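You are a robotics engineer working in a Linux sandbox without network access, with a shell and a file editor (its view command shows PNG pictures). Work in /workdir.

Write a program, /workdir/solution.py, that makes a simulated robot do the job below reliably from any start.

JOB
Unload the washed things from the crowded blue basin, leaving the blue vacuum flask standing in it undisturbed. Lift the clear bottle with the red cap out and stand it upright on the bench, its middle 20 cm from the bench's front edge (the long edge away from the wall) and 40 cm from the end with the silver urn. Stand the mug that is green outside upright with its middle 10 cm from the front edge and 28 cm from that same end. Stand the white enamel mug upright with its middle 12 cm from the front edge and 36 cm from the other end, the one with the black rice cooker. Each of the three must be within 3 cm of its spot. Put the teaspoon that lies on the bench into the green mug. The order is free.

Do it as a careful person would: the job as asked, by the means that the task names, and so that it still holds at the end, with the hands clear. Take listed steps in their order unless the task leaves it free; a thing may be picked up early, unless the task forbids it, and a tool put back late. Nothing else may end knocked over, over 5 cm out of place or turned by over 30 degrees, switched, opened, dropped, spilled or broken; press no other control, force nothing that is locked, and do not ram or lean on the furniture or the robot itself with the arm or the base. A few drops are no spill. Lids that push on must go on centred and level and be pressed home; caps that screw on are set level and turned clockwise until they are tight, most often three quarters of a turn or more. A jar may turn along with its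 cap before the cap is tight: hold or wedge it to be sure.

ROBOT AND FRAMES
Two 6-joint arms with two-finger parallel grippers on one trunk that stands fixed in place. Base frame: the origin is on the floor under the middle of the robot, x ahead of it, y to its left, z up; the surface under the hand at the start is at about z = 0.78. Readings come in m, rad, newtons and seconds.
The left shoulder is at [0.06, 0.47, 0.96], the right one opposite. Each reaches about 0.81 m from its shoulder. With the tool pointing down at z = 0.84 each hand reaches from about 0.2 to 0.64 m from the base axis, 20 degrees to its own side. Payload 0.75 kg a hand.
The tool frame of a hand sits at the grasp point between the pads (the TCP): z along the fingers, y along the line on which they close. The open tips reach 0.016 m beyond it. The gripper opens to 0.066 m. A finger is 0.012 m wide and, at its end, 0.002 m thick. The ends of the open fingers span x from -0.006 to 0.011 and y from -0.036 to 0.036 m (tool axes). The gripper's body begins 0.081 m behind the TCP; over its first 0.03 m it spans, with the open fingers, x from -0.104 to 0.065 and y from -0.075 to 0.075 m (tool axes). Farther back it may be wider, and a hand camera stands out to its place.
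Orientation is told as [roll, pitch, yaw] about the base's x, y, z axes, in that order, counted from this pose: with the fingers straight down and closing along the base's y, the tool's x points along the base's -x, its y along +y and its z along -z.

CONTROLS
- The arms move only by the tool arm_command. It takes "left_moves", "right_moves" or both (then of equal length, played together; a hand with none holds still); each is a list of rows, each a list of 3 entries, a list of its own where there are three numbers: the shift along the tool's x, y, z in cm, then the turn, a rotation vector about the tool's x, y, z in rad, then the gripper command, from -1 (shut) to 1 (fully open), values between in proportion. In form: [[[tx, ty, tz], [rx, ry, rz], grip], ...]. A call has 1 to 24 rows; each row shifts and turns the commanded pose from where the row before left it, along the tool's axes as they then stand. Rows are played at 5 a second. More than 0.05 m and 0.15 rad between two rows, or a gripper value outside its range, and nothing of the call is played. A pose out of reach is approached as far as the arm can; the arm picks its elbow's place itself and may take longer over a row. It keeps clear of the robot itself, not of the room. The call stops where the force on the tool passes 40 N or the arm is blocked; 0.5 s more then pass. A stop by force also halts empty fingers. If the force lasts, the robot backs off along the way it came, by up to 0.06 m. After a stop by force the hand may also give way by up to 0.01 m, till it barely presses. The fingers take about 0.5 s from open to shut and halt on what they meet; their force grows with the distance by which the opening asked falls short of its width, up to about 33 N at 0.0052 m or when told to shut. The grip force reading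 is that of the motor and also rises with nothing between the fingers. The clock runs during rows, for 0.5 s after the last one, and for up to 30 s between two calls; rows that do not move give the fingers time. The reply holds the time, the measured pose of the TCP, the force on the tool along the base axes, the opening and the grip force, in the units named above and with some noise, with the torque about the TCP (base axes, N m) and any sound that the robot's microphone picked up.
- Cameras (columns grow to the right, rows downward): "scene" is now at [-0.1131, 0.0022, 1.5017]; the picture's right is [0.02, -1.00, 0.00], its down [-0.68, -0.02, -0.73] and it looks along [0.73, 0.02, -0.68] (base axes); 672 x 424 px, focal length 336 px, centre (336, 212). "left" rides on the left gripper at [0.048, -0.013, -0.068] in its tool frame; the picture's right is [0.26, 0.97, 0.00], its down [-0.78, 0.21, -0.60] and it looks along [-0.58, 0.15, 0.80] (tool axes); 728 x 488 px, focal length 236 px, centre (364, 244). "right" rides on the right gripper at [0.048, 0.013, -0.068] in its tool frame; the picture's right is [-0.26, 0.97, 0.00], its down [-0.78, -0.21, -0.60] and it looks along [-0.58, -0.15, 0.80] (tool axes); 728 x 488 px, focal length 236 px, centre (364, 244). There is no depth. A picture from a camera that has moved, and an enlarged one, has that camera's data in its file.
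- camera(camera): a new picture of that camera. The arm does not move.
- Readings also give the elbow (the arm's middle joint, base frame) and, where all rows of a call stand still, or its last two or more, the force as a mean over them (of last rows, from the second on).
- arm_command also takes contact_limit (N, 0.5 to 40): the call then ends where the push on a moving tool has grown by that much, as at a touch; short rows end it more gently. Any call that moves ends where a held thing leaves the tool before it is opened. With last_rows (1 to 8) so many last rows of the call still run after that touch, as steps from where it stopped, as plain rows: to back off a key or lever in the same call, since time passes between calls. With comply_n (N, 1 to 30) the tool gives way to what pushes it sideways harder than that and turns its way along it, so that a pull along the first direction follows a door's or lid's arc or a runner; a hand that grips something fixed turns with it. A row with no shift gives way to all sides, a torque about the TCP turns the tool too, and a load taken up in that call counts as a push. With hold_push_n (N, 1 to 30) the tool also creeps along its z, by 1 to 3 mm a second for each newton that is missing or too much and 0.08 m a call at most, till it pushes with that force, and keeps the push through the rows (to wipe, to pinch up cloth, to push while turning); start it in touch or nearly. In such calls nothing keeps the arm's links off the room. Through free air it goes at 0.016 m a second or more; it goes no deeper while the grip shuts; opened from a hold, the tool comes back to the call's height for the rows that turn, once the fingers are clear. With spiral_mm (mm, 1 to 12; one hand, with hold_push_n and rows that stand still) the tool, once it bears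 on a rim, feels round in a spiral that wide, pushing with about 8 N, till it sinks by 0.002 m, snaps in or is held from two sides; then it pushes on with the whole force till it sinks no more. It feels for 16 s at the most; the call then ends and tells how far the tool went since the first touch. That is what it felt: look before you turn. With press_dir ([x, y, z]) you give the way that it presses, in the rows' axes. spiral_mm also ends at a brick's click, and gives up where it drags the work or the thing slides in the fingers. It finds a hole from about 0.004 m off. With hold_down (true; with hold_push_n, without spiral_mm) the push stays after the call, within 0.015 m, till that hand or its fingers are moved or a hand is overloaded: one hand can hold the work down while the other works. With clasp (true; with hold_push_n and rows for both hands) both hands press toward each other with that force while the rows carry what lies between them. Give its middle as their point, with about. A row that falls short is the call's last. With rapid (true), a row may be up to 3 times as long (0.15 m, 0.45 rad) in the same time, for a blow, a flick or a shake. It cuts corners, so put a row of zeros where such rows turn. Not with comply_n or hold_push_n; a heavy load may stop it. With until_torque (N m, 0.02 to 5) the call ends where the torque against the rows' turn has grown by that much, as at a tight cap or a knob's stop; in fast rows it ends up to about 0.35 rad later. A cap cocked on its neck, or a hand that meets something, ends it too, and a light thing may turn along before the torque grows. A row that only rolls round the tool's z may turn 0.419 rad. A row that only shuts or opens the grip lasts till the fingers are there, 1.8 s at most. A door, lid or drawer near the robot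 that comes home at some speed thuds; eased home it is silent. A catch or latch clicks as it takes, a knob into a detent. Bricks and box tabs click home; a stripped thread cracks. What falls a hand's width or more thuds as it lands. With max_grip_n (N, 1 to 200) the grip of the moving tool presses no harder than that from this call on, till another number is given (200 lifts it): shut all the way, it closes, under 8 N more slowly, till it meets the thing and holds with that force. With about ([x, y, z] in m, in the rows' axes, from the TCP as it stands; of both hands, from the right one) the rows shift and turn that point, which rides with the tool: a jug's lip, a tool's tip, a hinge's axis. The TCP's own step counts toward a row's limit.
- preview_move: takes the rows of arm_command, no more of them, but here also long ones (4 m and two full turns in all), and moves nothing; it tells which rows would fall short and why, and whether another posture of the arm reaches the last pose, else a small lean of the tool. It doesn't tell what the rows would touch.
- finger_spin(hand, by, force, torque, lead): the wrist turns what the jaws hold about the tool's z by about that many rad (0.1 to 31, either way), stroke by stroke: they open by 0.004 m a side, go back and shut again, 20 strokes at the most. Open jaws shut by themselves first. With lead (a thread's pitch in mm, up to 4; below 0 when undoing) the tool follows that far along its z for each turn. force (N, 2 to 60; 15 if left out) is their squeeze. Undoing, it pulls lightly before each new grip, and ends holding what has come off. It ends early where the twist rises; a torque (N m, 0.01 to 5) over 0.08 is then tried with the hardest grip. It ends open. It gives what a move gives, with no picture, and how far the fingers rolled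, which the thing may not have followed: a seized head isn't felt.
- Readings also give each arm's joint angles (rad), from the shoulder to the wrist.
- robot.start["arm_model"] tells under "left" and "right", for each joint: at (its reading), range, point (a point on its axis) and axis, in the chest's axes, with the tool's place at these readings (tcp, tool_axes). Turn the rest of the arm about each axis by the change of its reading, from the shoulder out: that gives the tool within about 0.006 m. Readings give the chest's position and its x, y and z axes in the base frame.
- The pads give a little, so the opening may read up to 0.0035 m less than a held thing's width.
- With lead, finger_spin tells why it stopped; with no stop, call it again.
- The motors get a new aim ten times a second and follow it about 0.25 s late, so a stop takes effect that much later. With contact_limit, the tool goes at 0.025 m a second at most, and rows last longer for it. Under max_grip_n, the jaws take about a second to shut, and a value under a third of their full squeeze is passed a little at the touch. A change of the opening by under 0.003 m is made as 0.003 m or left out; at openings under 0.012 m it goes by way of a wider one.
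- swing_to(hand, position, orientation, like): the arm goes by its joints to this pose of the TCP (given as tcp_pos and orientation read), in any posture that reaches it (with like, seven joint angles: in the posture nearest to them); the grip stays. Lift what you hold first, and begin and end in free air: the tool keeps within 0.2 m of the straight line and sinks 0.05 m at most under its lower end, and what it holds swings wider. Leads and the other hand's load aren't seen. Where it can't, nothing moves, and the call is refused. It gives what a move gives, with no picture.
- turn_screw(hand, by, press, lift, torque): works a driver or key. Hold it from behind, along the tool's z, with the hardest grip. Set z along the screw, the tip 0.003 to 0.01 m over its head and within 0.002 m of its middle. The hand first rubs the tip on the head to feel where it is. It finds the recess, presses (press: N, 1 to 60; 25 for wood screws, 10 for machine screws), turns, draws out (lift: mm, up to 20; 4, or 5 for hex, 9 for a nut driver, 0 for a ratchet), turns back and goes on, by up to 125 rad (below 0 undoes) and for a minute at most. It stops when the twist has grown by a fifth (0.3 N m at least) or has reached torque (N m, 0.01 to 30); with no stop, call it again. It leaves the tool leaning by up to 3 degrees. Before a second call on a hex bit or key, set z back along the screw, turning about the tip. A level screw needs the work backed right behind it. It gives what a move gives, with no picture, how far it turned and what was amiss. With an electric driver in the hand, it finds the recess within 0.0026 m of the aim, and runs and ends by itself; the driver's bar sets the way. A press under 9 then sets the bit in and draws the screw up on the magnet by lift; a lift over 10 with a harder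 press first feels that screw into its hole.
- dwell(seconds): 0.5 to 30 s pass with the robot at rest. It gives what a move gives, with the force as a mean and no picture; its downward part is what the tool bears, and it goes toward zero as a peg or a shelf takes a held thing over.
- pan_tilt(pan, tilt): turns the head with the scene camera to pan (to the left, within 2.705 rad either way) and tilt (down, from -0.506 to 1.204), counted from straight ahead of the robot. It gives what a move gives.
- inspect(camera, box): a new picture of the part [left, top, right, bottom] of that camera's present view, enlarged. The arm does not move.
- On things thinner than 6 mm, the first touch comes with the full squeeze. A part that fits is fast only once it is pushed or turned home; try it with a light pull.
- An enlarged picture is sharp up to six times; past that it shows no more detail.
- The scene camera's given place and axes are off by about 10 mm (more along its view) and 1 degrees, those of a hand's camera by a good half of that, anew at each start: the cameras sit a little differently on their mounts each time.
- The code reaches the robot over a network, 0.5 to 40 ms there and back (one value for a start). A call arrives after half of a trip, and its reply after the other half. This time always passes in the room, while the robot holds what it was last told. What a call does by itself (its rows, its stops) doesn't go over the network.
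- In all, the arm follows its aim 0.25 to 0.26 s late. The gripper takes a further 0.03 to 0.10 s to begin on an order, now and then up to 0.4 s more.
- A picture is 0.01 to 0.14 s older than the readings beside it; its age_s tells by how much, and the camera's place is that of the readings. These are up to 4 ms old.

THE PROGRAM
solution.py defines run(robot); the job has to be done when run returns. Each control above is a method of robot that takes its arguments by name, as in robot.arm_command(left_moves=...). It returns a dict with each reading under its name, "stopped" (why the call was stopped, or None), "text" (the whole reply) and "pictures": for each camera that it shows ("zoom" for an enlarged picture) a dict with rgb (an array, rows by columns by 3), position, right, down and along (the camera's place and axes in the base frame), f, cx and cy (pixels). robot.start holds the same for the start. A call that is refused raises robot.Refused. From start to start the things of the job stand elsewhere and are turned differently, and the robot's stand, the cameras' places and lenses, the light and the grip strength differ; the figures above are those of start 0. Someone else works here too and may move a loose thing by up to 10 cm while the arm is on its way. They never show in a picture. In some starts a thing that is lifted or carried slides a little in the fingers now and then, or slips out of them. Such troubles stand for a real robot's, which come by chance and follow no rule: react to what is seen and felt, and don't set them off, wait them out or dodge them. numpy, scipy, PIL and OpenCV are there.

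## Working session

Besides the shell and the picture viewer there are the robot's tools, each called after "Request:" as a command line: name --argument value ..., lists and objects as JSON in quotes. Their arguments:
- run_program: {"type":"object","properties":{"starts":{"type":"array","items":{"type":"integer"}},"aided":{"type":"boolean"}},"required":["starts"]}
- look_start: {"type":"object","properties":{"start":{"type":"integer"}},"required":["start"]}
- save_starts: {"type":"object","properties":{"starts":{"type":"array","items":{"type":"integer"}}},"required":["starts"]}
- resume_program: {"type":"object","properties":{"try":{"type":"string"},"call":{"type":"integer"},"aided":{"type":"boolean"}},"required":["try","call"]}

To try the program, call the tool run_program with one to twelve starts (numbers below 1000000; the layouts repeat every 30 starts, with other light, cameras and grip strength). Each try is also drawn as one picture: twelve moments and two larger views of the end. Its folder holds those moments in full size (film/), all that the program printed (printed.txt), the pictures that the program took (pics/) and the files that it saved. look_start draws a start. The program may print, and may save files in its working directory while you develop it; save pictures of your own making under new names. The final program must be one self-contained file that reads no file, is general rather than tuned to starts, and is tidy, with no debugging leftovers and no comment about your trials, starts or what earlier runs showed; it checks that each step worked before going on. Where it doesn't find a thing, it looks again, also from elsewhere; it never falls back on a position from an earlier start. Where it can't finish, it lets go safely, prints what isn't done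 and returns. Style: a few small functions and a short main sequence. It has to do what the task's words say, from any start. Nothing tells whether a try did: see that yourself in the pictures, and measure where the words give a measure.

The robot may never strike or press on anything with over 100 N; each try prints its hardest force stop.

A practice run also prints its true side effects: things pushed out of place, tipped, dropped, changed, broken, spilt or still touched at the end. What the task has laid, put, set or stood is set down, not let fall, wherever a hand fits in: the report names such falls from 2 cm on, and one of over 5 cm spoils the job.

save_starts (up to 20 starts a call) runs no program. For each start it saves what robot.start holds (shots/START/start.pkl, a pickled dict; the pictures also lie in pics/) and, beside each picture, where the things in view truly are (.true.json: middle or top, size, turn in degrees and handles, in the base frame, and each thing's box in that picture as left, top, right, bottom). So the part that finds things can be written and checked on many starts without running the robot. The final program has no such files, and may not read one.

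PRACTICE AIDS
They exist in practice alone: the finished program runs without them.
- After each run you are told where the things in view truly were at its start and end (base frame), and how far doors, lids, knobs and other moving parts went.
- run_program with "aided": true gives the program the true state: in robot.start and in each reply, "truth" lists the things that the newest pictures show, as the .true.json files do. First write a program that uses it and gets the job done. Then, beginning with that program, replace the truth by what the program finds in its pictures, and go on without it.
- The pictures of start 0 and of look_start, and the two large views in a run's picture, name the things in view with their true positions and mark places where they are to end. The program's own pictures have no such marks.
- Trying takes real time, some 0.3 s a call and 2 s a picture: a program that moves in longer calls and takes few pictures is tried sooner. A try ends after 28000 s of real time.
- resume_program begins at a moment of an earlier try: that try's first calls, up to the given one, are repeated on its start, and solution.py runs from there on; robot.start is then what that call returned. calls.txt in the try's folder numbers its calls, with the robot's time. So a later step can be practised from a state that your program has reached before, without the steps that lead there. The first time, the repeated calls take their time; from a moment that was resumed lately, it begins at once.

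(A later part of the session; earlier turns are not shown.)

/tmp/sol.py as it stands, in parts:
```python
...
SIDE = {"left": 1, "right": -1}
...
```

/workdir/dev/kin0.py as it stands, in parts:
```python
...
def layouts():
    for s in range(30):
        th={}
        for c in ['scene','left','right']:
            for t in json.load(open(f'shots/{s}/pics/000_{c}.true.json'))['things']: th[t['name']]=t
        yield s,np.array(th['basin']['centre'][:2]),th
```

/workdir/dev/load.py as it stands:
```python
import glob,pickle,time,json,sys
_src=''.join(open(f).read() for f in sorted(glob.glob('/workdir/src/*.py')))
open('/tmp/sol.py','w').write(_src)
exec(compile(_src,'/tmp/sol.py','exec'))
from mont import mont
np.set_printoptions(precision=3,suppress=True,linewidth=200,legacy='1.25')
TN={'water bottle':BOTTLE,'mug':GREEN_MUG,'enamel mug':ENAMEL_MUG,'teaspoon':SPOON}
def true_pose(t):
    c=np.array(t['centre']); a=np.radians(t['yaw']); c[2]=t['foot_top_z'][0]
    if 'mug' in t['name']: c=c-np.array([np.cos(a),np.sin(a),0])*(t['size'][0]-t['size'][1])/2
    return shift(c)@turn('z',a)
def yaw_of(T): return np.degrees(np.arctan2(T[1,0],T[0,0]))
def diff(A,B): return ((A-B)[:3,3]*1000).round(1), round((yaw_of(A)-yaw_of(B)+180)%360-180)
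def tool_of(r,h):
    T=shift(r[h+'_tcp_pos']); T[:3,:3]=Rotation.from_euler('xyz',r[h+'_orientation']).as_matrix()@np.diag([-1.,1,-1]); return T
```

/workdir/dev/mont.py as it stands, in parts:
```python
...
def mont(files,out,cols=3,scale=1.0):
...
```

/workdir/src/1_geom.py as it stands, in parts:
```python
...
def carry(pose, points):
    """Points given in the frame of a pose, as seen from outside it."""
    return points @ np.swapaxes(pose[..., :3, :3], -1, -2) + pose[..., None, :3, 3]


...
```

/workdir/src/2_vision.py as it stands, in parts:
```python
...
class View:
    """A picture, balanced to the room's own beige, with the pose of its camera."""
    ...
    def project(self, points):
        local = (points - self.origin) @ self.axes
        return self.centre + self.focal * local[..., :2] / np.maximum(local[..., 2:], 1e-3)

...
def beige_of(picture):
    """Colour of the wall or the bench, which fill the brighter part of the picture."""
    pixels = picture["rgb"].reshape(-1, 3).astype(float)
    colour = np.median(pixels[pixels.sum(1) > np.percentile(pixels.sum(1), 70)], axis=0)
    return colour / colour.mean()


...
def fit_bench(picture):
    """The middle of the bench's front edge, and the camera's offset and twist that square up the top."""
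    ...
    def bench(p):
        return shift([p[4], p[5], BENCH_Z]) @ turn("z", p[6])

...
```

```bash
cd /workdir && cat dev/kin0.py dev/mot0.py; cat solution.py | tail -120
```

```text
import numpy as np, json, itertools
from scipy.spatial.transform import Rotation
def turn(v): return Rotation.from_rotvec(v).as_matrix()
SIDE={'left':1,'right':-1}
UPPER=np.hypot(0.05955,0.3); BEND=np.arctan2(0.05955,0.3)
def joints(hand,p,R):
    sh=np.array([0.06,0.47*SIDE[hand],0.96])
    w=p-0.1997*R[...,2]; d=w-sh
    span=np.linalg.norm(d,axis=-1); head=np.arctan2(d[...,1],d[...,0]); el=np.arcsin(d[...,2]/span)
    up=el+np.arccos(np.clip((UPPER**2+span**2-0.09)/(2*UPPER*span),-1,1))
    elbow=sh+UPPER*np.stack([np.cos(up)*np.cos(head),np.cos(up)*np.sin(head),np.sin(up)],-1)
    fx=(w-elbow)/np.linalg.norm(w-elbow,axis=-1,keepdims=True)
    fy=np.stack([-np.sin(head),np.cos(head),0*head],-1); fz=np.cross(fx,fy)
    dot=lambda a,b:(a*b).sum(-1)
    q5=np.arccos(np.clip(dot(fx,R[...,2]),-1,1)); q4=np.arctan2(dot(fy,R[...,2]),-dot(fz,R[...,2])); q6=np.arctan2(dot(fx,R[...,1]),-dot(fx,R[...,0]))
    return span,q4,q5,q6,elbow,w
def box(x,y,z,n): return np.array(list(itertools.product(np.linspace(*x,n[0]),np.linspace(*y,n[1]),np.linspace(*z,n[2]))))
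def body(hand,opening):
    P=[]
    for z,hw,t in [(0.016,0.006,0.003),(0,0.012,0.011),(-0.015,0.017,0.02),(-0.028,0.022,0.027),(-0.042,0.027,0.028),(-0.06,0.022,0.028)]:
        P.append(box((0.002-hw,0.002+hw),(-opening/2-t,opening/2+t),(z,z),(2,2,1)))
    P.append(box((-0.03,0.034),(-0.075,0.075),(-0.1,-0.073),(3,11,2)))
    P.append(box((-0.11,-0.055),(-0.024,0.024),(-0.135,-0.088),(4,3,3)))
    P.append(box((0.045,0.066),(-0.015*SIDE[hand]-0.01,-0.015*SIDE[hand]+0.01),(-0.088,-0.068),(2,2,2)))
    P.append(box((-0.03,0.025),(-0.025,0.025),(-0.22,-0.11),(2,2,6)))
    return np.concatenate(P)
def basin_d(P,c):
    q=np.abs(P[...,:2]-c)-[0.072,0.092]
    d=np.linalg.norm(np.maximum(q,0),axis=-1)+np.minimum(q.max(-1),0); z=P[...,2]
    zc=np.clip(z,0.78,0.925)
    wall=np.hypot(d-(0.046+(zc-0.78)/6),z-zc)-0.002
    lip=np.hypot(d-np.clip(d,0.074,0.084),z-0.925)-0.005
    return np.minimum(wall,lip)
def cyl_d(P,c,r,top):
    a=np.linalg.norm(P[...,:2]-c,axis=-1)-r; b=P[...,2]-top
    return np.hypot(np.maximum(a,0),np.maximum(b,0))+np.minimum(np.maximum(a,b),0)
def frames(yaw,tilt,lean,flip):
    R=Rotation.from_euler('ZXY',np.stack([yaw,lean,-tilt],-1)).as_matrix()@np.diag([-1.,1,-1])
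    return R*np.stack([flip,flip,flip*0+1],-1)[:,None,:]
def clearance(hand,p,R,opening,b,cyls):
    span,q4,q5,q6,el,w=joints(hand,p,R)
    P=p[:,None]+np.einsum('nij,kj->nki',R,body(hand,opening))
    F=el[:,None]+(w-el)[:,None]*np.linspace(0,1,10)[:,None]
    def sd(P): return np.min([basin_d(P,b)]+[cyl_d(P,*c) for c in cyls],0).min(1)
    return np.minimum(sd(P),sd(F)-0.03)
def layouts():
    for s in range(30):
        th={}
        for c in ['scene','left','right']:
            for t in json.load(open(f'shots/{s}/pics/000_{c}.true.json'))['things']: th[t['name']]=t
        yield s,np.array(th['basin']['centre'][:2]),th
import pickle
DOWN = np.diag([-1., 1, -1])
def fk(hand,q):
    head,up,span,q4,q5,q6=q
    sh=np.array([0.06,0.47*SIDE[hand],0.96])
    A=turn([0,0,head]); w=sh+A@turn([0,-up,0])@[span,0,0]
    fp=-up+np.arccos((span**2+0.09-UPPER**2)/(0.6*span))
    H=A@turn([0,fp,0])@Rotation.from_euler('XYX',[q4,q5,q6]).as_matrix()
    R=np.column_stack([-H[:,2],H[:,1],H[:,0]])
    return w+0.1997*R[:,2],R
def ik(hand,p,R):
    span,q4,q5,q6,e,w=joints(hand,p,R)
    d=w-[0.06,0.47*SIDE[hand],0.96]
    return np.array([np.arctan2(d[1],d[0]),np.arcsin(d[2]/span),span,q4,q5,q6])
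def frame(yaw,tilt,lean=0,flip=1):
    return frames(*np.array([[np.radians(yaw)],[np.radians(tilt)],[np.radians(lean)],[flip]]))[0]
LOG=[]
class Arm:
    def __init__(s,robot,hand):
        s.robot=robot;s.hand=hand;s.r=robot.start;s.p,s.R=s.read();s.g=1
    def read(s):
        return np.array(s.r[s.hand+'_tcp_pos']),Rotation.from_euler('xyz',s.r[s.hand+'_orientation']).as_matrix()@DOWN
    def play(s,poses,**kw):
        for i in range(0,len(poses),24):
            rows=[]
            for p,R in poses[i:i+24]:
                rows.append([(100*s.R.T@(p-s.p)).tolist(),Rotation.from_matrix(s.R.T@R).as_rotvec().tolist(),s.g]); s.p,s.R=p,R
            s.r=s.robot.arm_command(**{s.hand+'_moves':rows},**kw)
            extra=[l for l in s.r['text'].split('\n') if not l.startswith(('left_','right_','chest','head','t:','left joints','right joints'))]
            if extra: print('   EXTRA',extra)
            if s.r['stopped']:
                print('   STOP',s.r['stopped']); s.p,s.R=s.read(); return False
        return True
    def line(s,p,R=None,step=0.02,**kw):
        R=s.R if R is None else R; p=np.array(p)
        rv=Rotation.from_matrix(R@s.R.T).as_rotvec()
        n=int(max(np.linalg.norm(p-s.p)/step,np.linalg.norm(rv)/0.1))+1
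        return s.play([(s.p+(p-s.p)*t,turn(rv*t)@s.R) for t in np.arange(1,n+1)/n],**kw)
    def swing(s,p,R):
        a,b=ik(s.hand,s.p,s.R),ik(s.hand,np.array(p),R)
        if b[2]>0.6 or b[4]>2.19: print('   UNREACH',b)
        b[2]=min(b[2],0.603)
        n=3
        while True:
            P=[fk(s.hand,a+(b-a)*(1-np.cos(np.pi*t))/2) for t in np.arange(n+1)/n]
            if all(np.linalg.norm(u[0]-v[0])<0.04 and Rotation.from_matrix(u[1].T@v[1]).magnitude()<0.14 for u,v in zip(P,P[1:])): break
            n+=1
        return s.play(P[1:])
    def grip(s,w,**kw):
        s.g=float(np.clip(w/0.033-1,-1,1)); s.play([(s.p,s.R)],**kw)
    def show(s,tag):
        p,R=s.read()
        print(tag,'t',s.r['t'],p,'err',((p-s.p)*1000).round(1),np.degrees(Rotation.from_matrix(R@s.R.T).as_rotvec()).round(1),'F',s.r[s.hand+'_wrist_force'],'op',s.r[s.hand+'_opening'],s.r[s.hand+'_finger_force'])
    def look(s,tag):
        r=s.robot.camera(camera=s.hand); LOG.append((tag,s.hand,s.r,r['pictures'][s.hand],r.get('truth')))
        return {t['name']:t for t in r.get('truth',[])}
def zoom(robot,scene,X,tag,size=150):
    u=View(scene).project(np.array(X)); l=int(np.clip(u[0]-size/2,0,672-size)); t=int(np.clip(u[1]-size*0.315,0,424-size*.63-1))
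    r=robot.inspect(camera='scene',box=[l,t,l+size,t+int(size*0.63)]); LOG.append((tag,'zoom',None,r['pictures']['zoom'],r.get('truth')))
    return {t['name']:t for t in r.get('truth',[])}
def axis_of(t):
    c=np.array(t['centre']); a=np.radians(t['yaw']); return c-np.array([np.cos(a),np.sin(a),0])*(t['size'][0]-t['size'][1])/2
    P.append(box((0.045,0.066),(-0.015*SIDE[hand]-0.01,-0.015*SIDE[hand]+0.01),(-0.088,-0.068),(2,2,2)))
    P.append(box((-0.03,0.025),(-0.025,0.025),(-0.22,-0.11),(2,2,6)))
    return np.concatenate(P)
def basin_d(P,c):
    q=np.abs(P[...,:2]-c)-[0.072,0.092]
    d=np.linalg.norm(np.maximum(q,0),axis=-1)+np.minimum(q.max(-1),0); z=P[...,2]
    zc=np.clip(z,0.78,0.925)
    wall=np.hypot(d-(0.046+(zc-0.78)/6),z-zc)-0.002
    lip=np.hypot(d-np.clip(d,0.074,0.084),z-0.925)-0.005
    return np.minimum(wall,lip)
def cyl_d(P,c,r,top):
    a=np.linalg.norm(P[...,:2]-c,axis=-1)-r; b=P[...,2]-top
    return np.hypot(np.maximum(a,0),np.maximum(b,0))+np.minimum(np.maximum(a,b),0)
def frames(yaw,tilt,lean,flip):
    R=Rotation.from_euler('ZXY',np.stack([yaw,lean,-tilt],-1)).as_matrix()@np.diag([-1.,1,-1])
    return R*np.stack([flip,flip,flip*0+1],-1)[:,None,:]
def clearance(hand,p,R,opening,b,cyls):
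    span,q4,q5,q6,el,w=joints(hand,p,R)
    P=p[:,None]+np.einsum('nij,kj->nki',R,body(hand,opening))
    F=el[:,None]+(w-el)[:,None]*np.linspace(0,1,10)[:,None]
    def sd(P): return np.min([basin_d(P,b)]+[cyl_d(P,*c) for c in cyls],0).min(1)
    return np.minimum(sd(P),sd(F)-0.03)
def layouts():
    for s in range(30):
        th={}
        for c in ['scene','left','right']:
            for t in json.load(open(f'shots/{s}/pics/000_{c}.true.json'))['things']: th[t['name']]=t
        yield s,np.array(th['basin']['centre'][:2]),th
import pickle
DOWN = np.diag([-1., 1, -1])
def fk(hand,q):
    head,up,span,q4,q5,q6=q
    sh=np.array([0.06,0.47*SIDE[hand],0.96])
    A=turn([0,0,head]); w=sh+A@turn([0,-up,0])@[span,0,0]
    fp=-up+np.arccos((span**2+0.09-UPPER**2)/(0.6*span))
    H=A@turn([0,fp,0])@Rotation.from_euler('XYX',[q4,q5,q6]).as_matrix()
    R=np.column_stack([-H[:,2],H[:,1],H[:,0]])
    return w+0.1997*R[:,2],R
def ik(hand,p,R):
    span,q4,q5,q6,e,w=joints(hand,p,R)
    d=w-[0.06,0.47*SIDE[hand],0.96]
    return np.array([np.arctan2(d[1],d[0]),np.arcsin(d[2]/span),span,q4,q5,q6])
def frame(yaw,tilt,lean=0,flip=1):
    return frames(*np.array([[np.radians(yaw)],[np.radians(tilt)],[np.radians(lean)],[flip]]))[0]
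LOG=[]
class Arm:
    def __init__(s,robot,hand):
        s.robot=robot;s.hand=hand;s.r=robot.start;s.p,s.R=s.read();s.g=1
    def read(s):
        return np.array(s.r[s.hand+'_tcp_pos']),Rotation.from_euler('xyz',s.r[s.hand+'_orientation']).as_matrix()@DOWN
    def play(s,poses,**kw):
        for i in range(0,len(poses),24):
            rows=[]
            for p,R in poses[i:i+24]:
                rows.append([(100*s.R.T@(p-s.p)).tolist(),Rotation.from_matrix(s.R.T@R).as_rotvec().tolist(),s.g]); s.p,s.R=p,R
            s.r=s.robot.arm_command(**{s.hand+'_moves':rows},**kw)
            extra=[l for l in s.r['text'].split('\n') if not l.startswith(('left_','right_','chest','head','t:','left joints','right joints'))]
            if extra: print('   EXTRA',extra)
            if s.r['stopped']:
                print('   STOP',s.r['stopped']); s.p,s.R=s.read(); return False
        return True
    def line(s,p,R=None,step=0.02,**kw):
        R=s.R if R is None else R; p=np.array(p)
        rv=Rotation.from_matrix(R@s.R.T).as_rotvec()
        n=int(max(np.linalg.norm(p-s.p)/step,np.linalg.norm(rv)/0.1))+1
        return s.play([(s.p+(p-s.p)*t,turn(rv*t)@s.R) for t in np.arange(1,n+1)/n],**kw)
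    def swing(s,p,R):
        a,b=ik(s.hand,s.p,s.R),ik(s.hand,np.array(p),R)
        if b[2]>0.6 or b[4]>2.19: print('   UNREACH',b)
        b[2]=min(b[2],0.603)
        n=3
        while True:
            P=[fk(s.hand,a+(b-a)*(1-np.cos(np.pi*t))/2) for t in np.arange(n+1)/n]
            if all(np.linalg.norm(u[0]-v[0])<0.04 and Rotation.from_matrix(u[1].T@v[1]).magnitude()<0.14 for u,v in zip(P,P[1:])): break
            n+=1
        return s.play(P[1:])
    def grip(s,w,**kw):
        s.g=float(np.clip(w/0.033-1,-1,1)); s.play([(s.p,s.R)],**kw)
    def show(s,tag):
        p,R=s.read()
        print(tag,'t',s.r['t'],p,'err',((p-s.p)*1000).round(1),np.degrees(Rotation.from_matrix(R@s.R.T).as_rotvec()).round(1),'F',s.r[s.hand+'_wrist_force'],'op',s.r[s.hand+'_opening'],s.r[s.hand+'_finger_force'])
    def look(s,tag):
        r=s.robot.camera(camera=s.hand); LOG.append((tag,s.hand,s.r,r['pictures'][s.hand],r.get('truth')))
        return {t['name']:t for t in r.get('truth',[])}
def zoom(robot,scene,X,tag,size=150):
    u=View(scene).project(np.array(X)); l=int(np.clip(u[0]-size/2,0,672-size)); t=int(np.clip(u[1]-size*0.315,0,424-size*.63-1))
    r=robot.inspect(camera='scene',box=[l,t,l+size,t+int(size*0.63)]); LOG.append((tag,'zoom',None,r['pictures']['zoom'],r.get('truth')))
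    return {t['name']:t for t in r.get('truth',[])}
def axis_of(t):
    c=np.array(t['centre']); a=np.radians(t['yaw']); return c-np.array([np.cos(a),np.sin(a),0])*(t['size'][0]-t['size'][1])/2
UP=np.array([0,0,1.])
J=[]
_play=Arm.play
def play(s,poses,**kw):
    a=[(s.p,s.R)]+list(poses); ok=_play(s,poses,**kw); J.append((s.hand,a,s.read(),s.r[s.hand+'_joint angles'],s.r[s.hand+'_wrist_force'],s.r[s.hand+'_ft_torque'])); return ok
Arm.play=play
def run(robot):
    try: main(robot)
    finally: pickle.dump(LOG,open('log.pkl','wb')); pickle.dump(J,open('j.pkl','wb'))
def main(robot):
    rng=np.random.default_rng(1)
    L,Rr=Arm(robot,'left'),Arm(robot,'right')
    park=lambda a:a.swing([0.40,0.45*SIDE[a.hand],1.27],frame(-15*SIDE[a.hand],75))
    for a in (L,Rr):
        a.line([a.p[0],a.p[1],1.14]); park(a); a.look('wall')
    robot.pan_tilt(pan=-0.05,tilt=0.85)
    r=robot.camera(camera='scene'); scene=r['pictures']['scene']; T={t['name']:t for t in r['truth']}; LOG.append(('scene','scene',None,scene,r['truth']))
    cap=np.array(T['water bottle']['centre'])+[0,0,0.095]
    zoom(robot,scene,cap+[0.05,-0.08,-0.07],'basin',224); zoom(robot,scene,T['teaspoon']['centre'],'spoon',224)
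    yaw=np.degrees(np.arctan2(cap[1]-0.47,cap[0]-0.06)); R=frame(yaw,55)
    L.swing(cap-0.08*R[:,2]+0.04*UP,R); L.line(cap-0.08*R[:,2]); L.look('cap8')
    for i in range(10): L.line(cap-0.1*R[:,2]+rng.uniform(-0.025,0.025,3),turn(rng.uniform(-0.1,0.1,3))@R)
    L.line(cap-0.045*R[:,2],R); L.look('cap4.5'); L.line(cap-0.12*R[:,2])
    sp=np.array(T['teaspoon']['handles'][0])
    L.swing(sp+[0,0.06,0.25],frame(-30,10)); L.line(sp+[0,0.05,0.12],frame(-20,0,-10)); L.look('spoon12')
    for i in range(10): L.line(sp+[0,0.08,0.15]+rng.uniform(-0.025,0.025,3),turn(rng.uniform(-0.1,0.1,3))@frame(-20,0))
    L.line(sp+[0,0.05,0.06],frame(-20,0,-10)); L.look('spoon6'); L.line(sp+[0,0.08,0.25]); park(L)
    e=axis_of(T['enamel mug'])
    Rr.swing([e[0]-0.1,e[1]-0.1,1.15],frame(60,40)); Rr.swing([e[0]-0.05,e[1]-0.03,0.99],frame(85,20)); Rr.look('en12')
    Rr.line([e[0]-0.04,e[1],0.92]); Rr.look('en6')
```

View /workdir/start0/pics/000_scene.png

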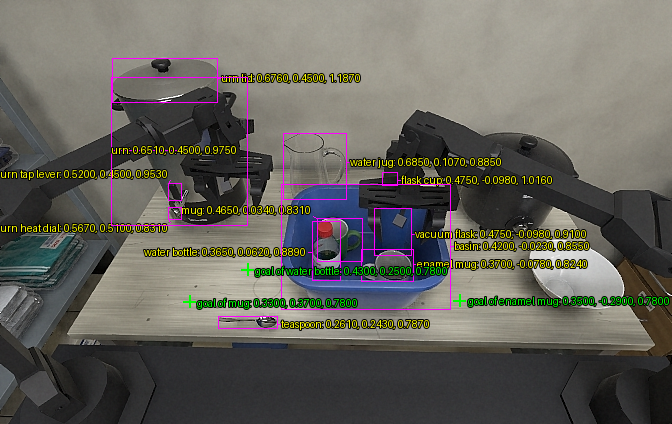

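```bash
cd /workdir && cat dev/exp1.py dev/t_fric.py dev/showlog.py dev/mont.py; cat runs/006_start0/printed.txt | head -80; nproc; free -g
```

```text
UP=np.array([0,0,1.])
def rim_pose(c,r,top,yaw,tilt,lean,flip,sg,depth):
    R=frame(yaw,tilt,lean,flip); a=np.radians(yaw); side=np.array([-np.sin(a),np.cos(a),0]); fw=np.array([np.cos(a),np.sin(a),0])
    z=np.linspace(0.016,-0.04,57); hw=0.006+(0.016-z)*0.36
    E=np.concatenate([np.stack([0.002+k*hw,0*z,z],1) for k in(1,-1)])@R.T
    h=-depth-E[:,2].min(); sub=E[E[:,2]+h<0]; u=sub@fw
    return np.array([c[0],c[1],top+h])+(sg*r-(sub@side).mean())*side-fw*(u.max()+u.min())/2,R
def run(robot):
    try: main(robot)
    finally: pickle.dump(LOG,open('log.pkl','wb'))
def main(robot):
    L,Rr=Arm(robot,'left'),Arm(robot,'right')
    for a in (L,Rr):
        a.line([a.p[0],a.p[1],1.14]); a.swing([0.40,0.45*SIDE[a.hand],1.27],frame(-15*SIDE[a.hand],75)); a.show('park'); a.look('wall')
    robot.pan_tilt(pan=-0.05,tilt=0.85)
    r=robot.camera(camera='scene'); scene=r['pictures']['scene']; T={t['name']:t for t in r['truth']}; LOG.append(('scene','scene',None,scene,r['truth']))
    x=calibrate(scene); fx,cy=x[6:8]
    cap=np.array(T['water bottle']['centre'])+[0,0,0.095]
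    yaw=np.degrees(np.arctan2(cap[1]-0.47,cap[0]-0.06)); R=frame(yaw,55)
    L.swing(cap-0.1*R[:,2],R); L.show('pre'); L.look('cap10')
    L.line(cap-0.05*R[:,2]); T=L.look('cap5'); print(T.get('water bottle'))
    L.line(cap,step=0.01); L.show('at'); L.look('cap0')
    L.grip(0); L.show('shut'); print(L.look('capshut').get('water bottle'))
    L.line(cap+[-0.01,0.01,0.175]); L.show('lift'); print(zoom(robot,scene,L.p-0.1*UP,'lift',220).get('water bottle'))
    g=np.array([fx+0.12,cy+0.57,0.98]); R=frame(np.degrees(np.arctan2(g[1]-0.47,g[0]-0.06)),55)
    L.swing(g+0.175*UP,R); L.line(g+0.03*UP); L.show('over'); print(zoom(robot,scene,L.p-0.1*UP,'over',220).get('water bottle'))
    for i in range(8):
        L.line(L.p-0.005*UP,step=0.003); L.show('dn')
    print(L.look('down').get('water bottle'))
    L.grip(0.066); L.line(L.p-0.05*R[:,2]); print(L.look('rel').get('water bottle')); L.line(L.p+0.08*UP)
    T=zoom(robot,scene,cap-0.1*UP,'basin',200)
    c=axis_of(T['mug']); args=(-7,35,0,1,-1,0.022); p,R=rim_pose(c,0.037,0.879,*args)
    L.swing(p+0.16*UP-0.03*R[:,2],R); L.look('g16'); L.grip(0.045); L.line(p+0.06*UP); L.show('pre'); print(L.look('g6').get('mug')); L.line(p,step=0.01); L.show('at'); L.look('g0');zoom(robot,scene,p,'at',112)
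    L.grip(0); L.show('shut'); print(L.look('gshut').get('mug')); L.line(p+[-0.02,0.0,0.18]); L.show('lift'); print(L.look('glift').get('mug'));zoom(robot,scene,L.p,'lift',150)
    g=np.array([fx+0.11,cy+0.33,0]); p,R=rim_pose(g,0.037,0.875,-30,*args[1:])
    L.swing(p+0.18*UP,R); L.line(p+0.03*UP); L.line(p-0.01*UP,step=0.003,contact_limit=6); L.show('down'); print(L.look('gdown').get('mug')); L.grip(0.045); L.line(p+0.06*UP)
    for args in [(-30,0,0,1,-1,0.015),(-30,0,0,1,-1,0.028),(-30,25,0,1,-1,0.022),(-30,50,0,1,-1,0.018),(-30,20,15,1,-1,0.022),(-30,20,-15,1,-1,0.022)]:
        print(args)
        t=L.look('try')['mug']; print(' before',t['centre'],t['yaw'],t['tilt'])
        p,R=rim_pose(axis_of(t),0.037,0.875,*args); L.swing(p+0.06*UP,R); L.line(p,step=0.01); L.look('try0'); L.grip(0); L.show(' shut')
        L.line(p+0.04*UP); robot.dwell(seconds=2); t=zoom(robot,scene,L.p,'held',130).get('mug'); L.look('held'); L.show(' up'); print(' held',t and (t['centre'],t['yaw'],t['tilt'],t['foot_top_z']))
        L.line(p,step=0.005); L.grip(0.045); L.line(p+0.06*UP)
exec(open('dev/vis0.py').read()+open('dev/kin0.py').read()+open('dev/mot0.py').read())
np.set_printoptions(precision=4,suppress=True,linewidth=200)
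def Q(h,p,R):
    q=ik(h,p,R); s=q[2]
    a=np.arccos((UPPER**2+s*s-0.09)/(2*UPPER*s)); b=np.arccos((s*s+0.09-UPPER**2)/(0.6*s))
    return np.array([q[0],np.pi/2-BEND-q[1]-a,a+b+BEND,*q[3:]])
for s in (3,7,13,20):
    J=[j for j in pickle.load(open(f'runs/007_start{s}/j.pkl','rb')) if j[0]=='left']
    C=[np.array([Q('left',*p) for p in j[1]]) for j in J]; M=np.array([Q('left',*j[2]) for j in J])
    A=np.array([j[3] for j in J])[:,[0,1,2,4,5,6]]*[-1,1,1,-1,1,-1]
    print(s,'ik-vs-read',(M-A).mean(0),(M-A).std(0))
    out=[]
    for k in range(6):
        best=None
        for d in np.arange(0,0.04,0.0005):
            x=C[0][0,k]; P=[]
            for c in C:
                for v in c[:,k]: x=np.clip(x,v-d,v+d)
                P.append(x)
            e=M[:,k]-P
            if best is None or e.std()<best[2]: best=(d,e.mean(),e.std(),np.abs(e-e.mean()).max())
        out.append(best)
    print(np.array(out).T)
    if s==3:
        for c,m in list(zip(C,M))[3:16]: print(((c[-1]-c[0])*1000).round().astype(int),((m-c[-1])*1000).round().astype(int))
import pickle,sys,cv2,numpy as np
from mont import mont
L=pickle.load(open(sys.argv[1]+'/log.pkl','rb'))
print([(i,l[0]) for i,l in enumerate(L)])
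ims=[]
for i in map(int,sys.argv[4:]):
    im=L[i][3]['rgb'][...,::-1].copy(); cv2.putText(im,f'{i} {L[i][0]}',(5,25),0,0.8,(0,255,255),2); ims.append(im)
mont(ims,'/tmp/m.png',int(sys.argv[2]),float(sys.argv[3]))
import sys,cv2,numpy as np
def mont(files,out,cols=3,scale=1.0):
    ims=[cv2.imread(f) if isinstance(f,str) else f for f in files]
    h=max(i.shape[0] for i in ims);w=max(i.shape[1] for i in ims)
    rows=(len(ims)+cols-1)//cols
    M=np.zeros((rows*h,cols*w,3),np.uint8)
    for k,i in enumerate(ims):
        M[k//cols*h:k//cols*h+i.shape[0],k%cols*w:k%cols*w+i.shape[1]]=i
    if scale!=1: M=cv2.resize(M,None,fx=scale,fy=scale,interpolation=cv2.INTER_AREA)
    cv2.imwrite(out,M)
if __name__=='__main__':
    mont(sys.argv[4:],sys.argv[1],int(sys.argv[2]),float(sys.argv[3]))
park t 5.5 [0.4008 0.4523 1.2677] err [ 0.8  2.3 -2.3] [-0.9  0.4 -0.4] F [8.1, 1.0, 8.4] op 0.066 0.1
park t 11.6 [ 0.4023 -0.4548  1.2656] err [ 2.3 -4.8 -4.4] [1.2 0.9 0.2] F [8.3, -0.2, 8.1] op 0.066 0.2
[60, 33, 50, 48] 0.21 1.32
pre t 17.3 [0.3173 0.129  1.0457] err [1.3 1.4 4.3] [-0.2 -0.4  0.2] F [0.3, 1.4, 4.9] op 0.066 0.1
{'name': 'water bottle', 'centre': [0.365, 0.062, 0.889], 'size': [0.062, 0.062, 0.21], 'yaw': 180.0, 'tilt': 0, 'foot_top_z': [0.784, 0.994]}
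at t 20.1 [0.3643 0.0654 0.9845] err [-0.7  3.4  0.5] [0.4 0.1 0.2] F [-6.9, 8.8, 1.4] op 0.066 0.0
shut t 21.9 [0.3638 0.0633 0.9854] err [-1.2  1.3  1.4] [-0.4  0.6  0.8] F [-5.7, 10.0, 0.2] op 0.03 32.1
{'name': 'water bottle', 'centre': [0.368, 0.063, 0.889], 'size': [0.062, 0.062, 0.21], 'yaw': 180.0, 'tilt': 1, 'foot_top_z': [0.784, 0.995]}
lift t 24.3 [0.3597 0.07   1.131 ] err [  4.7  -2.  -28. ] [3.  1.8 0.5] F [1.8, -3.0, -14.3] op 0.0299 31.7
{'name': 'water bottle', 'centre': [0.363, 0.074, 1.035], 'size': [0.062, 0.062, 0.21], 'yaw': 179.0, 'tilt': 3, 'foot_top_z': [0.928, 1.142]}
over t 31.2 [0.3421 0.5536 1.0068] err [-2.   0.  -3.2] [-1.1  0.5  0.3] F [-3.0, -0.4, 2.3] op 0.0299 33.0
{'name': 'water bottle', 'centre': [0.347, 0.555, 0.912], 'size': [0.062, 0.062, 0.21], 'yaw': -112.0, 'tilt': 1, 'foot_top_z': [0.806, 1.018]}
dn t 32.2 [0.342  0.5536 1.001 ] err [-2.1  0.  -4. ] [-1.2  0.5  0.4] F [-2.8, 0.4, 3.5] op 0.0299 32.4
dn t 33.1 [0.3427 0.5533 0.9968] err [-1.4 -0.3 -3.2] [-1.2  0.3  0.3] F [-1.6, 1.0, 2.2] op 0.0299 32.0
dn t 34.0 [0.3424 0.5526 0.9915] err [-1.7 -1.  -3.5] [-1.1  0.4  0.2] F [-2.4, 1.4, 2.4] op 0.0299 32.6
dn t 35.0 [0.3426 0.5523 0.9871] err [-1.5 -1.3 -2.9] [-1.1  0.4  0. ] F [-2.1, 0.5, 2.6] op 0.0299 32.4
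dn t 35.9 [0.3427 0.5525 0.9822] err [-1.4 -1.1 -2.8] [-1.1  0.4  0.2] F [-1.9, -0.5, 3.9] op 0.0299 31.8
dn t 36.8 [0.3438 0.5526 0.9803] err [-0.3 -1.   0.3] [-0.9 -0.2  0.1] F [-1.3, -0.2, 5.9] op 0.0298 32.2
dn t 37.8 [0.3455 0.5533 0.9798] err [ 1.4 -0.3  4.8] [-0.8 -1.1  0.3] F [-1.5, 0.3, 10.7] op 0.0298 32.8
dn t 38.7 [0.3469 0.5538 0.9798] err [2.8 0.2 9.8] [-0.5 -2.   0.3] F [-4.5, 0.3, 14.0] op 0.0298 32.1
{'name': 'water bottle', 'centre': [0.35, 0.554, 0.885], 'size': [0.062, 0.062, 0.21], 'yaw': -112.0, 'tilt': 1, 'foot_top_z': [0.78, 0.991]}
{'name': 'water bottle', 'centre': [0.349, 0.555, 0.885], 'size': [0.062, 0.062, 0.21], 'yaw': -112.0, 'tilt': 0, 'foot_top_z': [0.78, 0.99]}
pre t 51.4 [0.4684 0.0135 0.9422] err [ 0.3 -1.8  7.5] [-0.1 -0.3 -0.2] F [2.2, -3.0, 5.7] op 0.0448 0.1
{'name': 'mug', 'centre': [0.465, 0.034, 0.831], 'size': [0.116, 0.078, 0.095], 'yaw': -90.0, 'tilt': 0, 'foot_top_z': [0.784, 0.879], 'handles': [[0.465, -0.02, 0.839]]}
at t 53.1 [0.4702 0.0131 0.8853] err [ 2.1 -2.2 10.6] [-0.5 -0.6 -0.1] F [1.8, -3.8, 7.0] op 0.0448 0.3
shut t 54.1 [0.4705 0.0138 0.8841] err [ 2.4 -1.5  9.4] [-0.1 -0.6 -0.2] F [-3.4, 6.1, 4.4] op 0.005 32.5
{'name': 'mug', 'centre': [0.476, 0.041, 0.833], 'size': [0.116, 0.078, 0.095], 'yaw': -117.0, 'tilt': 6, 'foot_top_z': [0.779, 0.886], 'handles': [[0.452, -0.008, 0.835]]}
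lift t 56.7 [0.4515 0.0153 1.0277] err [  3.4  -0.  -27. ] [2.2 1.6 0.4] F [0.1, 0.7, -9.5] op 0.0046 32.8
{'name': 'mug', 'centre': [0.454, 0.04, 0.975], 'size': [0.116, 0.078, 0.095], 'yaw': -116.0, 'tilt': 2, 'foot_top_z': [0.925, 1.024], 'handles': [[0.43, -0.008, 0.981]]}
   EXTRA ["stopped in row 11 (left hand): the force on the tool changed by as much as was asked; the commanded pose now lies on the row's line, as far along as the tool got"]
   STOP stopped in row 11 (left hand): the force on the tool changed by as much as was asked; the commanded pose now lies on the row's line, as far along as the tool got
down t 64.6 [0.3247 0.2757 0.8815] err [0. 0. 0.] [0. 0. 0.] F [4.6, -2.0, -2.8] op 0.0046 32.8
{'name': 'mug', 'centre': [0.338, 0.296, 0.828], 'size': [0.116, 0.078, 0.095], 'yaw': -139.0, 'tilt': 2, 'foot_top_z': [0.779, 0.878], 'handles': [[0.297, 0.262, 0.836]]}
(-30, 0, 0, 1, -1, 0.015)
 before [0.34, 0.298, 0.827] -145.0 0
 shut t 71.7 [0.3382 0.2756 0.8788] err [-0.6 -0.3  2.8] [0.1 0.1 0.5] F [2.4, -3.6, 5.4] op 0.005 33.0
 up t 72.8 [0.3342 0.279  0.9038] err [ -4.6   3.1 -12.2] [1.3 1.8 0.3] F [0.5, -0.7, -12.8] op 0.005 32.6
 held ([0.335, 0.304, 0.854], -145.0, 2, [0.804, 0.904])
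(-30, 0, 0, 1, -1, 0.028)
 before [0.341, 0.3, 0.827] -145.0 0
 shut t 83.9 [0.3389 0.2779 0.867 ] err [-0.9  0.   4. ] [0.2 0.  0.5] F [-5.0, 1.1, 3.7] op 0.005 33.1
 up t 85.0 [0.3348 0.2816 0.8913] err [ -5.    3.7 -11.7] [1.5 2.  0.3] F [0.7, -0.5, -11.3] op 0.005 32.8
 held ([0.336, 0.307, 0.853], -148.0, 3, [0.802, 0.903])
(-30, 25, 0, 1, -1, 0.022)
 before [0.341, 0.303, 0.827] -148.0 0
 shut t 96.7 [0.3444 0.2798 0.8752] err [0.7 1.7 4.3] [0.2 0.1 0.6] F [-0.9, 1.8, 5.4] op 0.004 32.9
 up t 97.8 [0.339  0.2835 0.8997] err [ -4.7   5.4 -11.2] [1.5 1.8 0.8] F [1.9, 0.4, -13.1] op 0.0039 32.6
 held ([0.342, 0.312, 0.854], -159.0, 3, [0.804, 0.903])
(-30, 50, 0, 1, -1, 0.018)
 before [0.349, 0.309, 0.827] -160.0 0
 shut t 111.0 [0.3601 0.2772 0.8791] err [0.1 0.5 5.7] [-0.1 -0.5  0.5] F [-0.6, -0.4, -0.4] op 0.005 33.2
 up t 112.2 [0.3542 0.281  0.9015] err [ -5.8   4.3 -11.9] [1.3 2.  0.3] F [-1.7, -4.0, -12.2] op 0.005 33.5
 held ([0.372, 0.317, 0.848], 157.0, 4, [0.796, 0.9])
(-30, 20, 15, 1, -1, 0.022)
 before [0.383, 0.313, 0.827] 156.0 0
 shut t 125.3 [0.3846 0.2724 0.8705] err [-1.3  3.3  0.3] [0.3 0.4 0.8] F [-3.5, 2.4, -0.2] op 0.0041 32.8
 up t 126.5 [0.3808 0.2753 0.896 ] err [ -5.1   6.2 -14.2] [1.7 1.9 0.9] F [1.0, 0.3, -13.1] op 0.0041 33.2
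 held ([0.392, 0.328, 0.86], 146.0, 13, [0.805, 0.915])
(-30, 20, -15, 1, -1, 0.022)
 before [0.405, 0.332, 0.827] 140.0 0
 shut t 138.0 [0.408  0.2884 0.8744] err [1.3 2.1 4.2] [ 0.2 -0.4  0.3] F [0.6, -0.5, 6.7] op 0.0066 33.4
 up t 139.1 [0.4004 0.2906 0.8953] err [ -6.3   4.3 -14.9] [0.8 2.5 0.7] F [1.6, 0.7, -11.8] op 0.0045 33.0
 held ([0.405, 0.327, 0.842], 126.0, 12, [0.784, 0.9])
2
               total        used        free      shared  buff/cache   available
Mem:               3           0           3           0           0           3
Swap:              0           0           0
```

```bash
cd /workdir && python dev/showlog.py runs/006_start0 3 0.6 2 4 12 13 14 15 16 17 19
```

```text
[(0, 'wall'), (1, 'wall'), (2, 'scene'), (3, 'cap10'), (4, 'cap5'), (5, 'cap0'), (6, 'capshut'), (7, 'lift'), (8, 'over'), (9, 'down'), (10, 'rel'), (11, 'basin'), (12, 'g16'), (13, 'g6'), (14, 'g0'), (15, 'at'), (16, 'gshut'), (17, 'glift'), (18, 'lift'), (19, 'gdown'), (20, 'try'), (21, 'try0'), (22, 'held'), (23, 'held'), (24, 'try'), (25, 'try0'), (26, 'held'), (27, 'held'), (28, 'try'), (29, 'try0'), (30, 'held'), (31, 'held'), (32, 'try'), (33, 'try0'), (34, 'held'), (35, 'held'), (36, 'try'), (37, 'try0'), (38, 'held'), (39, 'held'), (40, 'try'), (41, 'try0'), (42, 'held'), (43, 'held')]
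```

View /tmp/m.png

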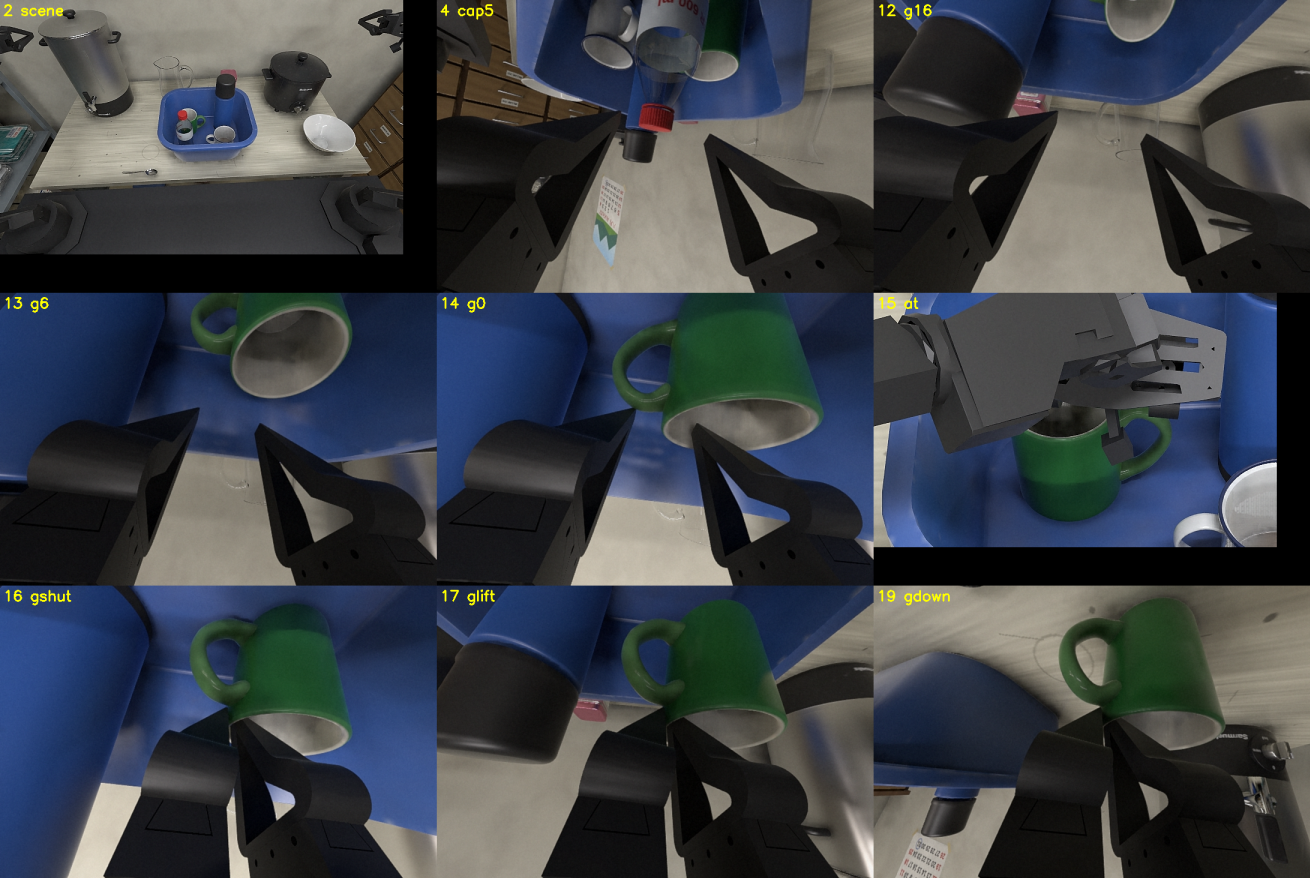

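```bash
cd /workdir && cat > dev/t_off.py <<'E'
from load import *
items=[]
for run in ['006_start0','007_start3','007_start7','007_start13','007_start20']:
    L=pickle.load(open(f'runs/{run}/log.pkl','rb'))
    items+=[(run,p,tr) for tag,h,r,p,tr in L if tag=='scene']
for s in (1,2,9,11):
    d=pickle.load(open(f'runs/005_start{s}/scene.pkl','rb'))
    items.append((s,d['scene'],d['truth']) if isinstance(d,dict) else (s,d[0],d[1]))
for s in range(40):
    st=pickle.load(open(f'shots/{s}/start.pkl','rb'))
    items.append(('shot%d'%s,st['pictures']['scene'],json.load(open(f'shots/{s}/pics/000_scene.true.json'))['things']))
for run,p,tr in items:
    T={t['name']:t for t in tr} if isinstance(tr,list) else tr
    try: bench,off,tw=fit_bench(p)
    except Exception as e: print(run,'fail',e); continue
    if 'urn tap lever' not in T: continue
    t=T['urn tap lever']['centre']; d=np.array([t[0]-0.295,t[1]-0.45,0.78])-bench[:3,3]+off
    print(run,(d*1000).round(1),'cam axes',(np.array([p['right'],p['down'],p['along']])@d*1000).round(1))
E
python dev/t_off.py
```

```text
006_start0 [ 0.6 18.  -3. ] cam axes [-18.    2.2   2.1]
007_start3 [ -1.  -21.8 -11.1] cam axes [21.8  7.3  8.4]
007_start7 [  7.2  -2.  -14.6] cam axes [ 1.7  4.2 15.8]
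007_start13 [-4.6  7.  10.5] cam axes [ -6.8  -3.2 -11.1]
007_start20 [-5.1 -0.6 12. ] cam axes [  0.8  -4.1 -12.4]
1 [-4.4 -6.2  0.5] cam axes [ 6.4  2.7 -3. ]
2 [-1.8  3.   1.1] cam axes [-2.9  0.8 -2.1]
9 [ 9.8 -9.3 -7.4] cam axes [ 8.8 -2.8 12.3]
11 [ 1.   0.3 -6.7] cam axes [-0.4  3.7  5.7]
shot0 [-2.6  1.7 -3.9] cam axes [-1.7  4.6  0.8]
shot1 [-3.4 -7.2 -0. ] cam axes [ 5.7  4.7 -3. ]
shot2 fail the bench's edges are not clear in the picture
shot3 [  0.5 -14.8 -12.2] cam axes [14.8  8.1  9.2]
shot4 [-13.1   5.8  17.3] cam axes [ -5.6  -1.5 -21.7]
shot5 [-26.7 103.2 -32.7] cam axes [-104.7   36.    13.3]
shot7 fail the bench's edges are not clear in the picture
shot8 fail the bench's edges are not clear in the picture
shot9 fail the bench's edges are not clear in the picture
shot10 fail the bench's edges are not clear in the picture
shot11 [  5.2 -23.6  19.8] cam axes [ 24.  -16.6 -11.2]
shot12 [ 16.7  -8.4 -17.3] cam axes [10.8  0.5 23.1]
shot13 [-6.3 15.7  6.2] cam axes [-16.1   0.6  -8.2]
shot14 fail the bench's edges are not clear in the picture
shot16 fail the bench's edges are not clear in the picture
shot17 fail the bench's edges are not clear in the picture
shot18 fail the bench's edges are not clear in the picture
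shot19 fail the bench's edges are not clear in the picture
shot20 fail the bench's edges are not clear in the picture
shot21 fail the bench's edges are not clear in the picture
shot22 [ 1.7  8.6 -4.6] cam axes [-8.6  2.5  4.2]
shot23 [ 11.4   6.6 -13.8] cam axes [-6.5  2.4 17.7]
shot24 fail the bench's edges are not clear in the picture
shot25 fail the bench's edges are not clear in the picture
shot26 fail the bench's edges are not clear in the picture
shot28 fail the bench's edges are not clear in the picture
shot29 [ 3.8 -3.4 -3.5] cam axes [ 3.3 -1.   5.1]
shot30 fail the bench's edges are not clear in the picture
shot31 [ 2.7 17.8  8.1] cam axes [-17.  -10.   -1.5]
shot32 fail the bench's edges are not clear in the picture
shot33 fail the bench's edges are not clear in the picture
shot34 [  2.    7.7 -13. ] cam axes [-7.7  7.6 10.8]
shot35 fail the bench's edges are not clear in the picture
shot36 fail the bench's edges are not clear in the picture
shot37 fail the bench's edges are not clear in the picture
shot38 fail the bench's edges are not clear in the picture
shot39 fail the bench's edges are not clear in the picture
```

```bash
cd /workdir && cat > dev/t_off2.py <<'E'
from load import *
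ims=[]
for run in ['006_start0','007_start3','007_start7','007_start13','007_start20']:
    L=pickle.load(open(f'runs/{run}/log.pkl','rb'))
    r=L[1][2]; p=L[2][3]; T={t['name']:t for t in L[2][4]}
    bench,off,tw=fit_bench(p)
    t=T['urn tap lever']['centre']; d=np.array([t[0]-0.295,t[1]-0.45,0.78])-bench[:3,3]+off
    v=View(p,beige_of(p),d,tw)
    for h in SIDE:
        tool=tool_of(r,h); u=v.project(carry(tool,np.array([[0.0025,0.034,0.016],[0.0025,-0.034,0.016]])))
        c=u.mean(0).astype(int); x0=int(np.clip(c[0]-40,0,672-80)); y0=max(c[1]-30,0)
        im=cv2.resize(p['rgb'][y0:y0+60,x0:x0+80,::-1],None,fx=4,fy=4,interpolation=cv2.INTER_CUBIC)
        for a in u: cv2.circle(im,tuple(((a-[x0,y0]+0.5)*4).astype(int)),3,(0,0,255),-1)
        ims.append(im)
mont(ims[::2]+ims[1::2],'/tmp/m.png',5,0.9)
E
python dev/t_off2.py
```

```text
(no output)
```

View /tmp/m.png

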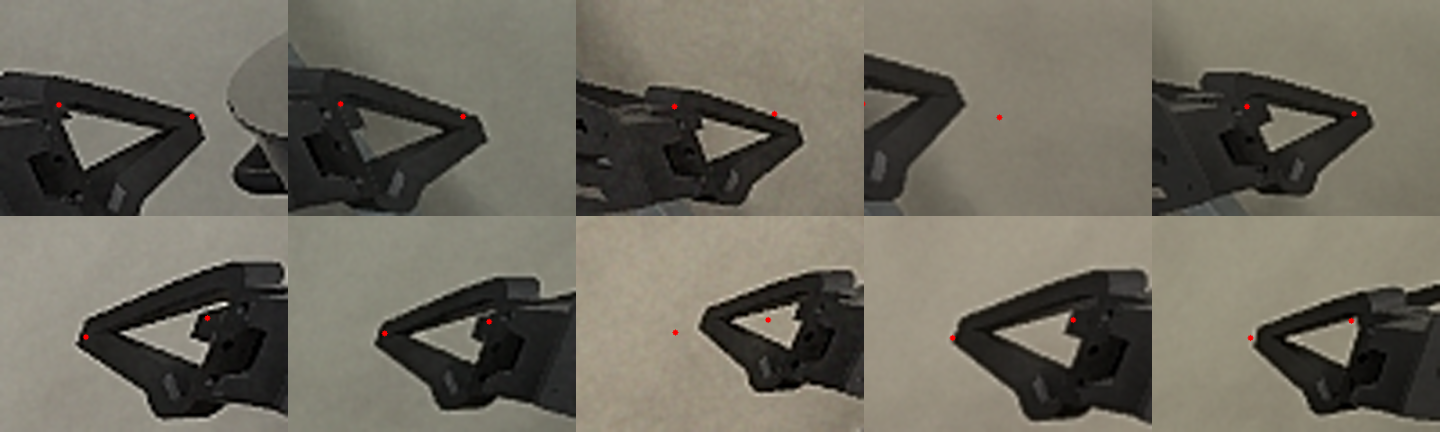

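```bash
cd /workdir && python - <<'E'
import pickle,json,numpy as np
st=pickle.load(open('shots/0/start.pkl','rb'))
print(st.keys()); print(json.dumps(st['arm_model']['left'])[:1500])
import sys; sys.path.insert(0,'dev')
from kin0 import layouts
for s,b,th in layouts():
    t=th.get('urn tap lever') or None
    if t is None or 'teaspoon' not in th: print(s,'?'); continue
    o=np.array([t['centre'][0]-0.295,t['centre'][1]-0.45])
    print(s,o.round(3),'basin',(b-o).round(3),'spoon',(np.array(th['teaspoon']['centre'][:2])-o).round(3),th['teaspoon']['yaw'])
E
```

```text
dict_keys(['stopped', 'text', 't', 'left_tcp_pos', 'left_orientation', 'left_wrist_force', 'left_ft_torque', 'left_opening', 'left_finger_force', 'left_joint angles', 'left_elbow', 'right_tcp_pos', 'right_orientation', 'right_wrist_force', 'right_ft_torque', 'right_opening', 'right_finger_force', 'right_joint angles', 'right_elbow', 'chest position', 'chest axes', 'head pan, tilt', 'pictures', 'arm_model'])
{"at": [0.69726, 0.08709, 0.0, 1.44269, 0.00035, 1.62333, 0.69551], "range": [[-3.05433, 3.05433], [-1.81514, 1.22173], [0.0, 0.0], [0.03491, 3.10669], [-3.05433, 3.05433], [-1.8326, 2.19911], [-3.05433, 3.05433]], "point": [[0.06, 0.47, -0.048], [0.06, 0.47, 0.0], [0.06, 0.47, 0.0], [0.1255, 0.4151, 0.2937], [0.2787, 0.2868, 0.3019], [0.3553, 0.2226, 0.3059], [0.3543, 0.2234, 0.2012]], "axis": [[0.0, 0.0, -1.0], [0.6422, 0.7666, 0.0], [0.0, 0.0, 0.0], [0.6422, 0.7666, 0.0], [-0.7659, 0.6416, -0.0409], [0.6422, 0.7665, -0.0004], [0.0092, -0.0072, 0.9999]], "slides": [false, false, false, false, false, false, false], "tcp": [0.3535, 0.2241, 0.1062], "tool_axes": [[-1.0, 0.001, 0.0084], [0.0011, 1.0, 0.0072], [-0.0084, 0.0072, -0.9999]]}
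0 [0.225 0.   ] basin [ 0.195 -0.023] spoon [0.036 0.243] -95.0
1 [ 0.225 -0.05 ] basin [ 0.169 -0.   ] spoon [0.066 0.222] -11.0
2 ?
3 [ 0.325 -0.05 ] basin [ 0.195 -0.039] spoon [0.063 0.185] -167.0
4 [0.275 0.   ] basin [0.166 0.   ] spoon [0.052 0.219] 179.0
5 [ 0.275 -0.05 ] basin [0.195 0.024] spoon [0.085 0.264] 180.0
6 ?
7 ?
8 [ 0.325 -0.05 ] basin [0.195 0.029] spoon [0.029 0.337] -99.0
9 ?
10 [0.325 0.   ] basin [ 0.195 -0.038] spoon [0.093 0.177] -177.0
11 [ 0.275 -0.1  ] basin [0.175 0.   ] spoon [0.081 0.25 ] 31.0
12 [ 0.275 -0.05 ] basin [ 0.174 -0.   ] spoon [0.064 0.24 ] 180.0
13 [ 0.275 -0.1  ] basin [0.195 0.026] spoon [0.053 0.257] -17.0
14 [ 0.275 -0.05 ] basin [ 0.175 -0.   ] spoon [0.07  0.257] -7.0
15 ?
16 [ 0.325 -0.1  ] basin [0.195 0.02 ] spoon [0.024 0.311] -87.0
17 ?
18 [0.275 0.   ] basin [ 0.195 -0.031] spoon [0.061 0.249] 156.0
19 [0.275 0.   ] basin [ 0.195 -0.022] spoon [0.088 0.24 ] -12.0
20 [ 0.275 -0.05 ] basin [ 0.195 -0.035] spoon [0.057 0.233] -131.0
21 [ 0.275 -0.05 ] basin [ 0.195 -0.03 ] spoon [0.079 0.227] 146.0
22 [0.275 0.   ] basin [0.195 0.025] spoon [0.085 0.265] 180.0
23 [0.325 0.   ] basin [ 0.195 -0.026] spoon [0.087 0.246] 172.0
24 ?
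25 ?
26 [ 0.225 -0.1  ] basin [0.159 0.   ] spoon [0.091 0.229] 179.0
27 ?
28 [ 0.275 -0.05 ] basin [0.195 0.027] spoon [0.085 0.248] -6.0
29 [0.225 0.   ] basin [0.171 0.   ] spoon [0.067 0.239] -6.0
```

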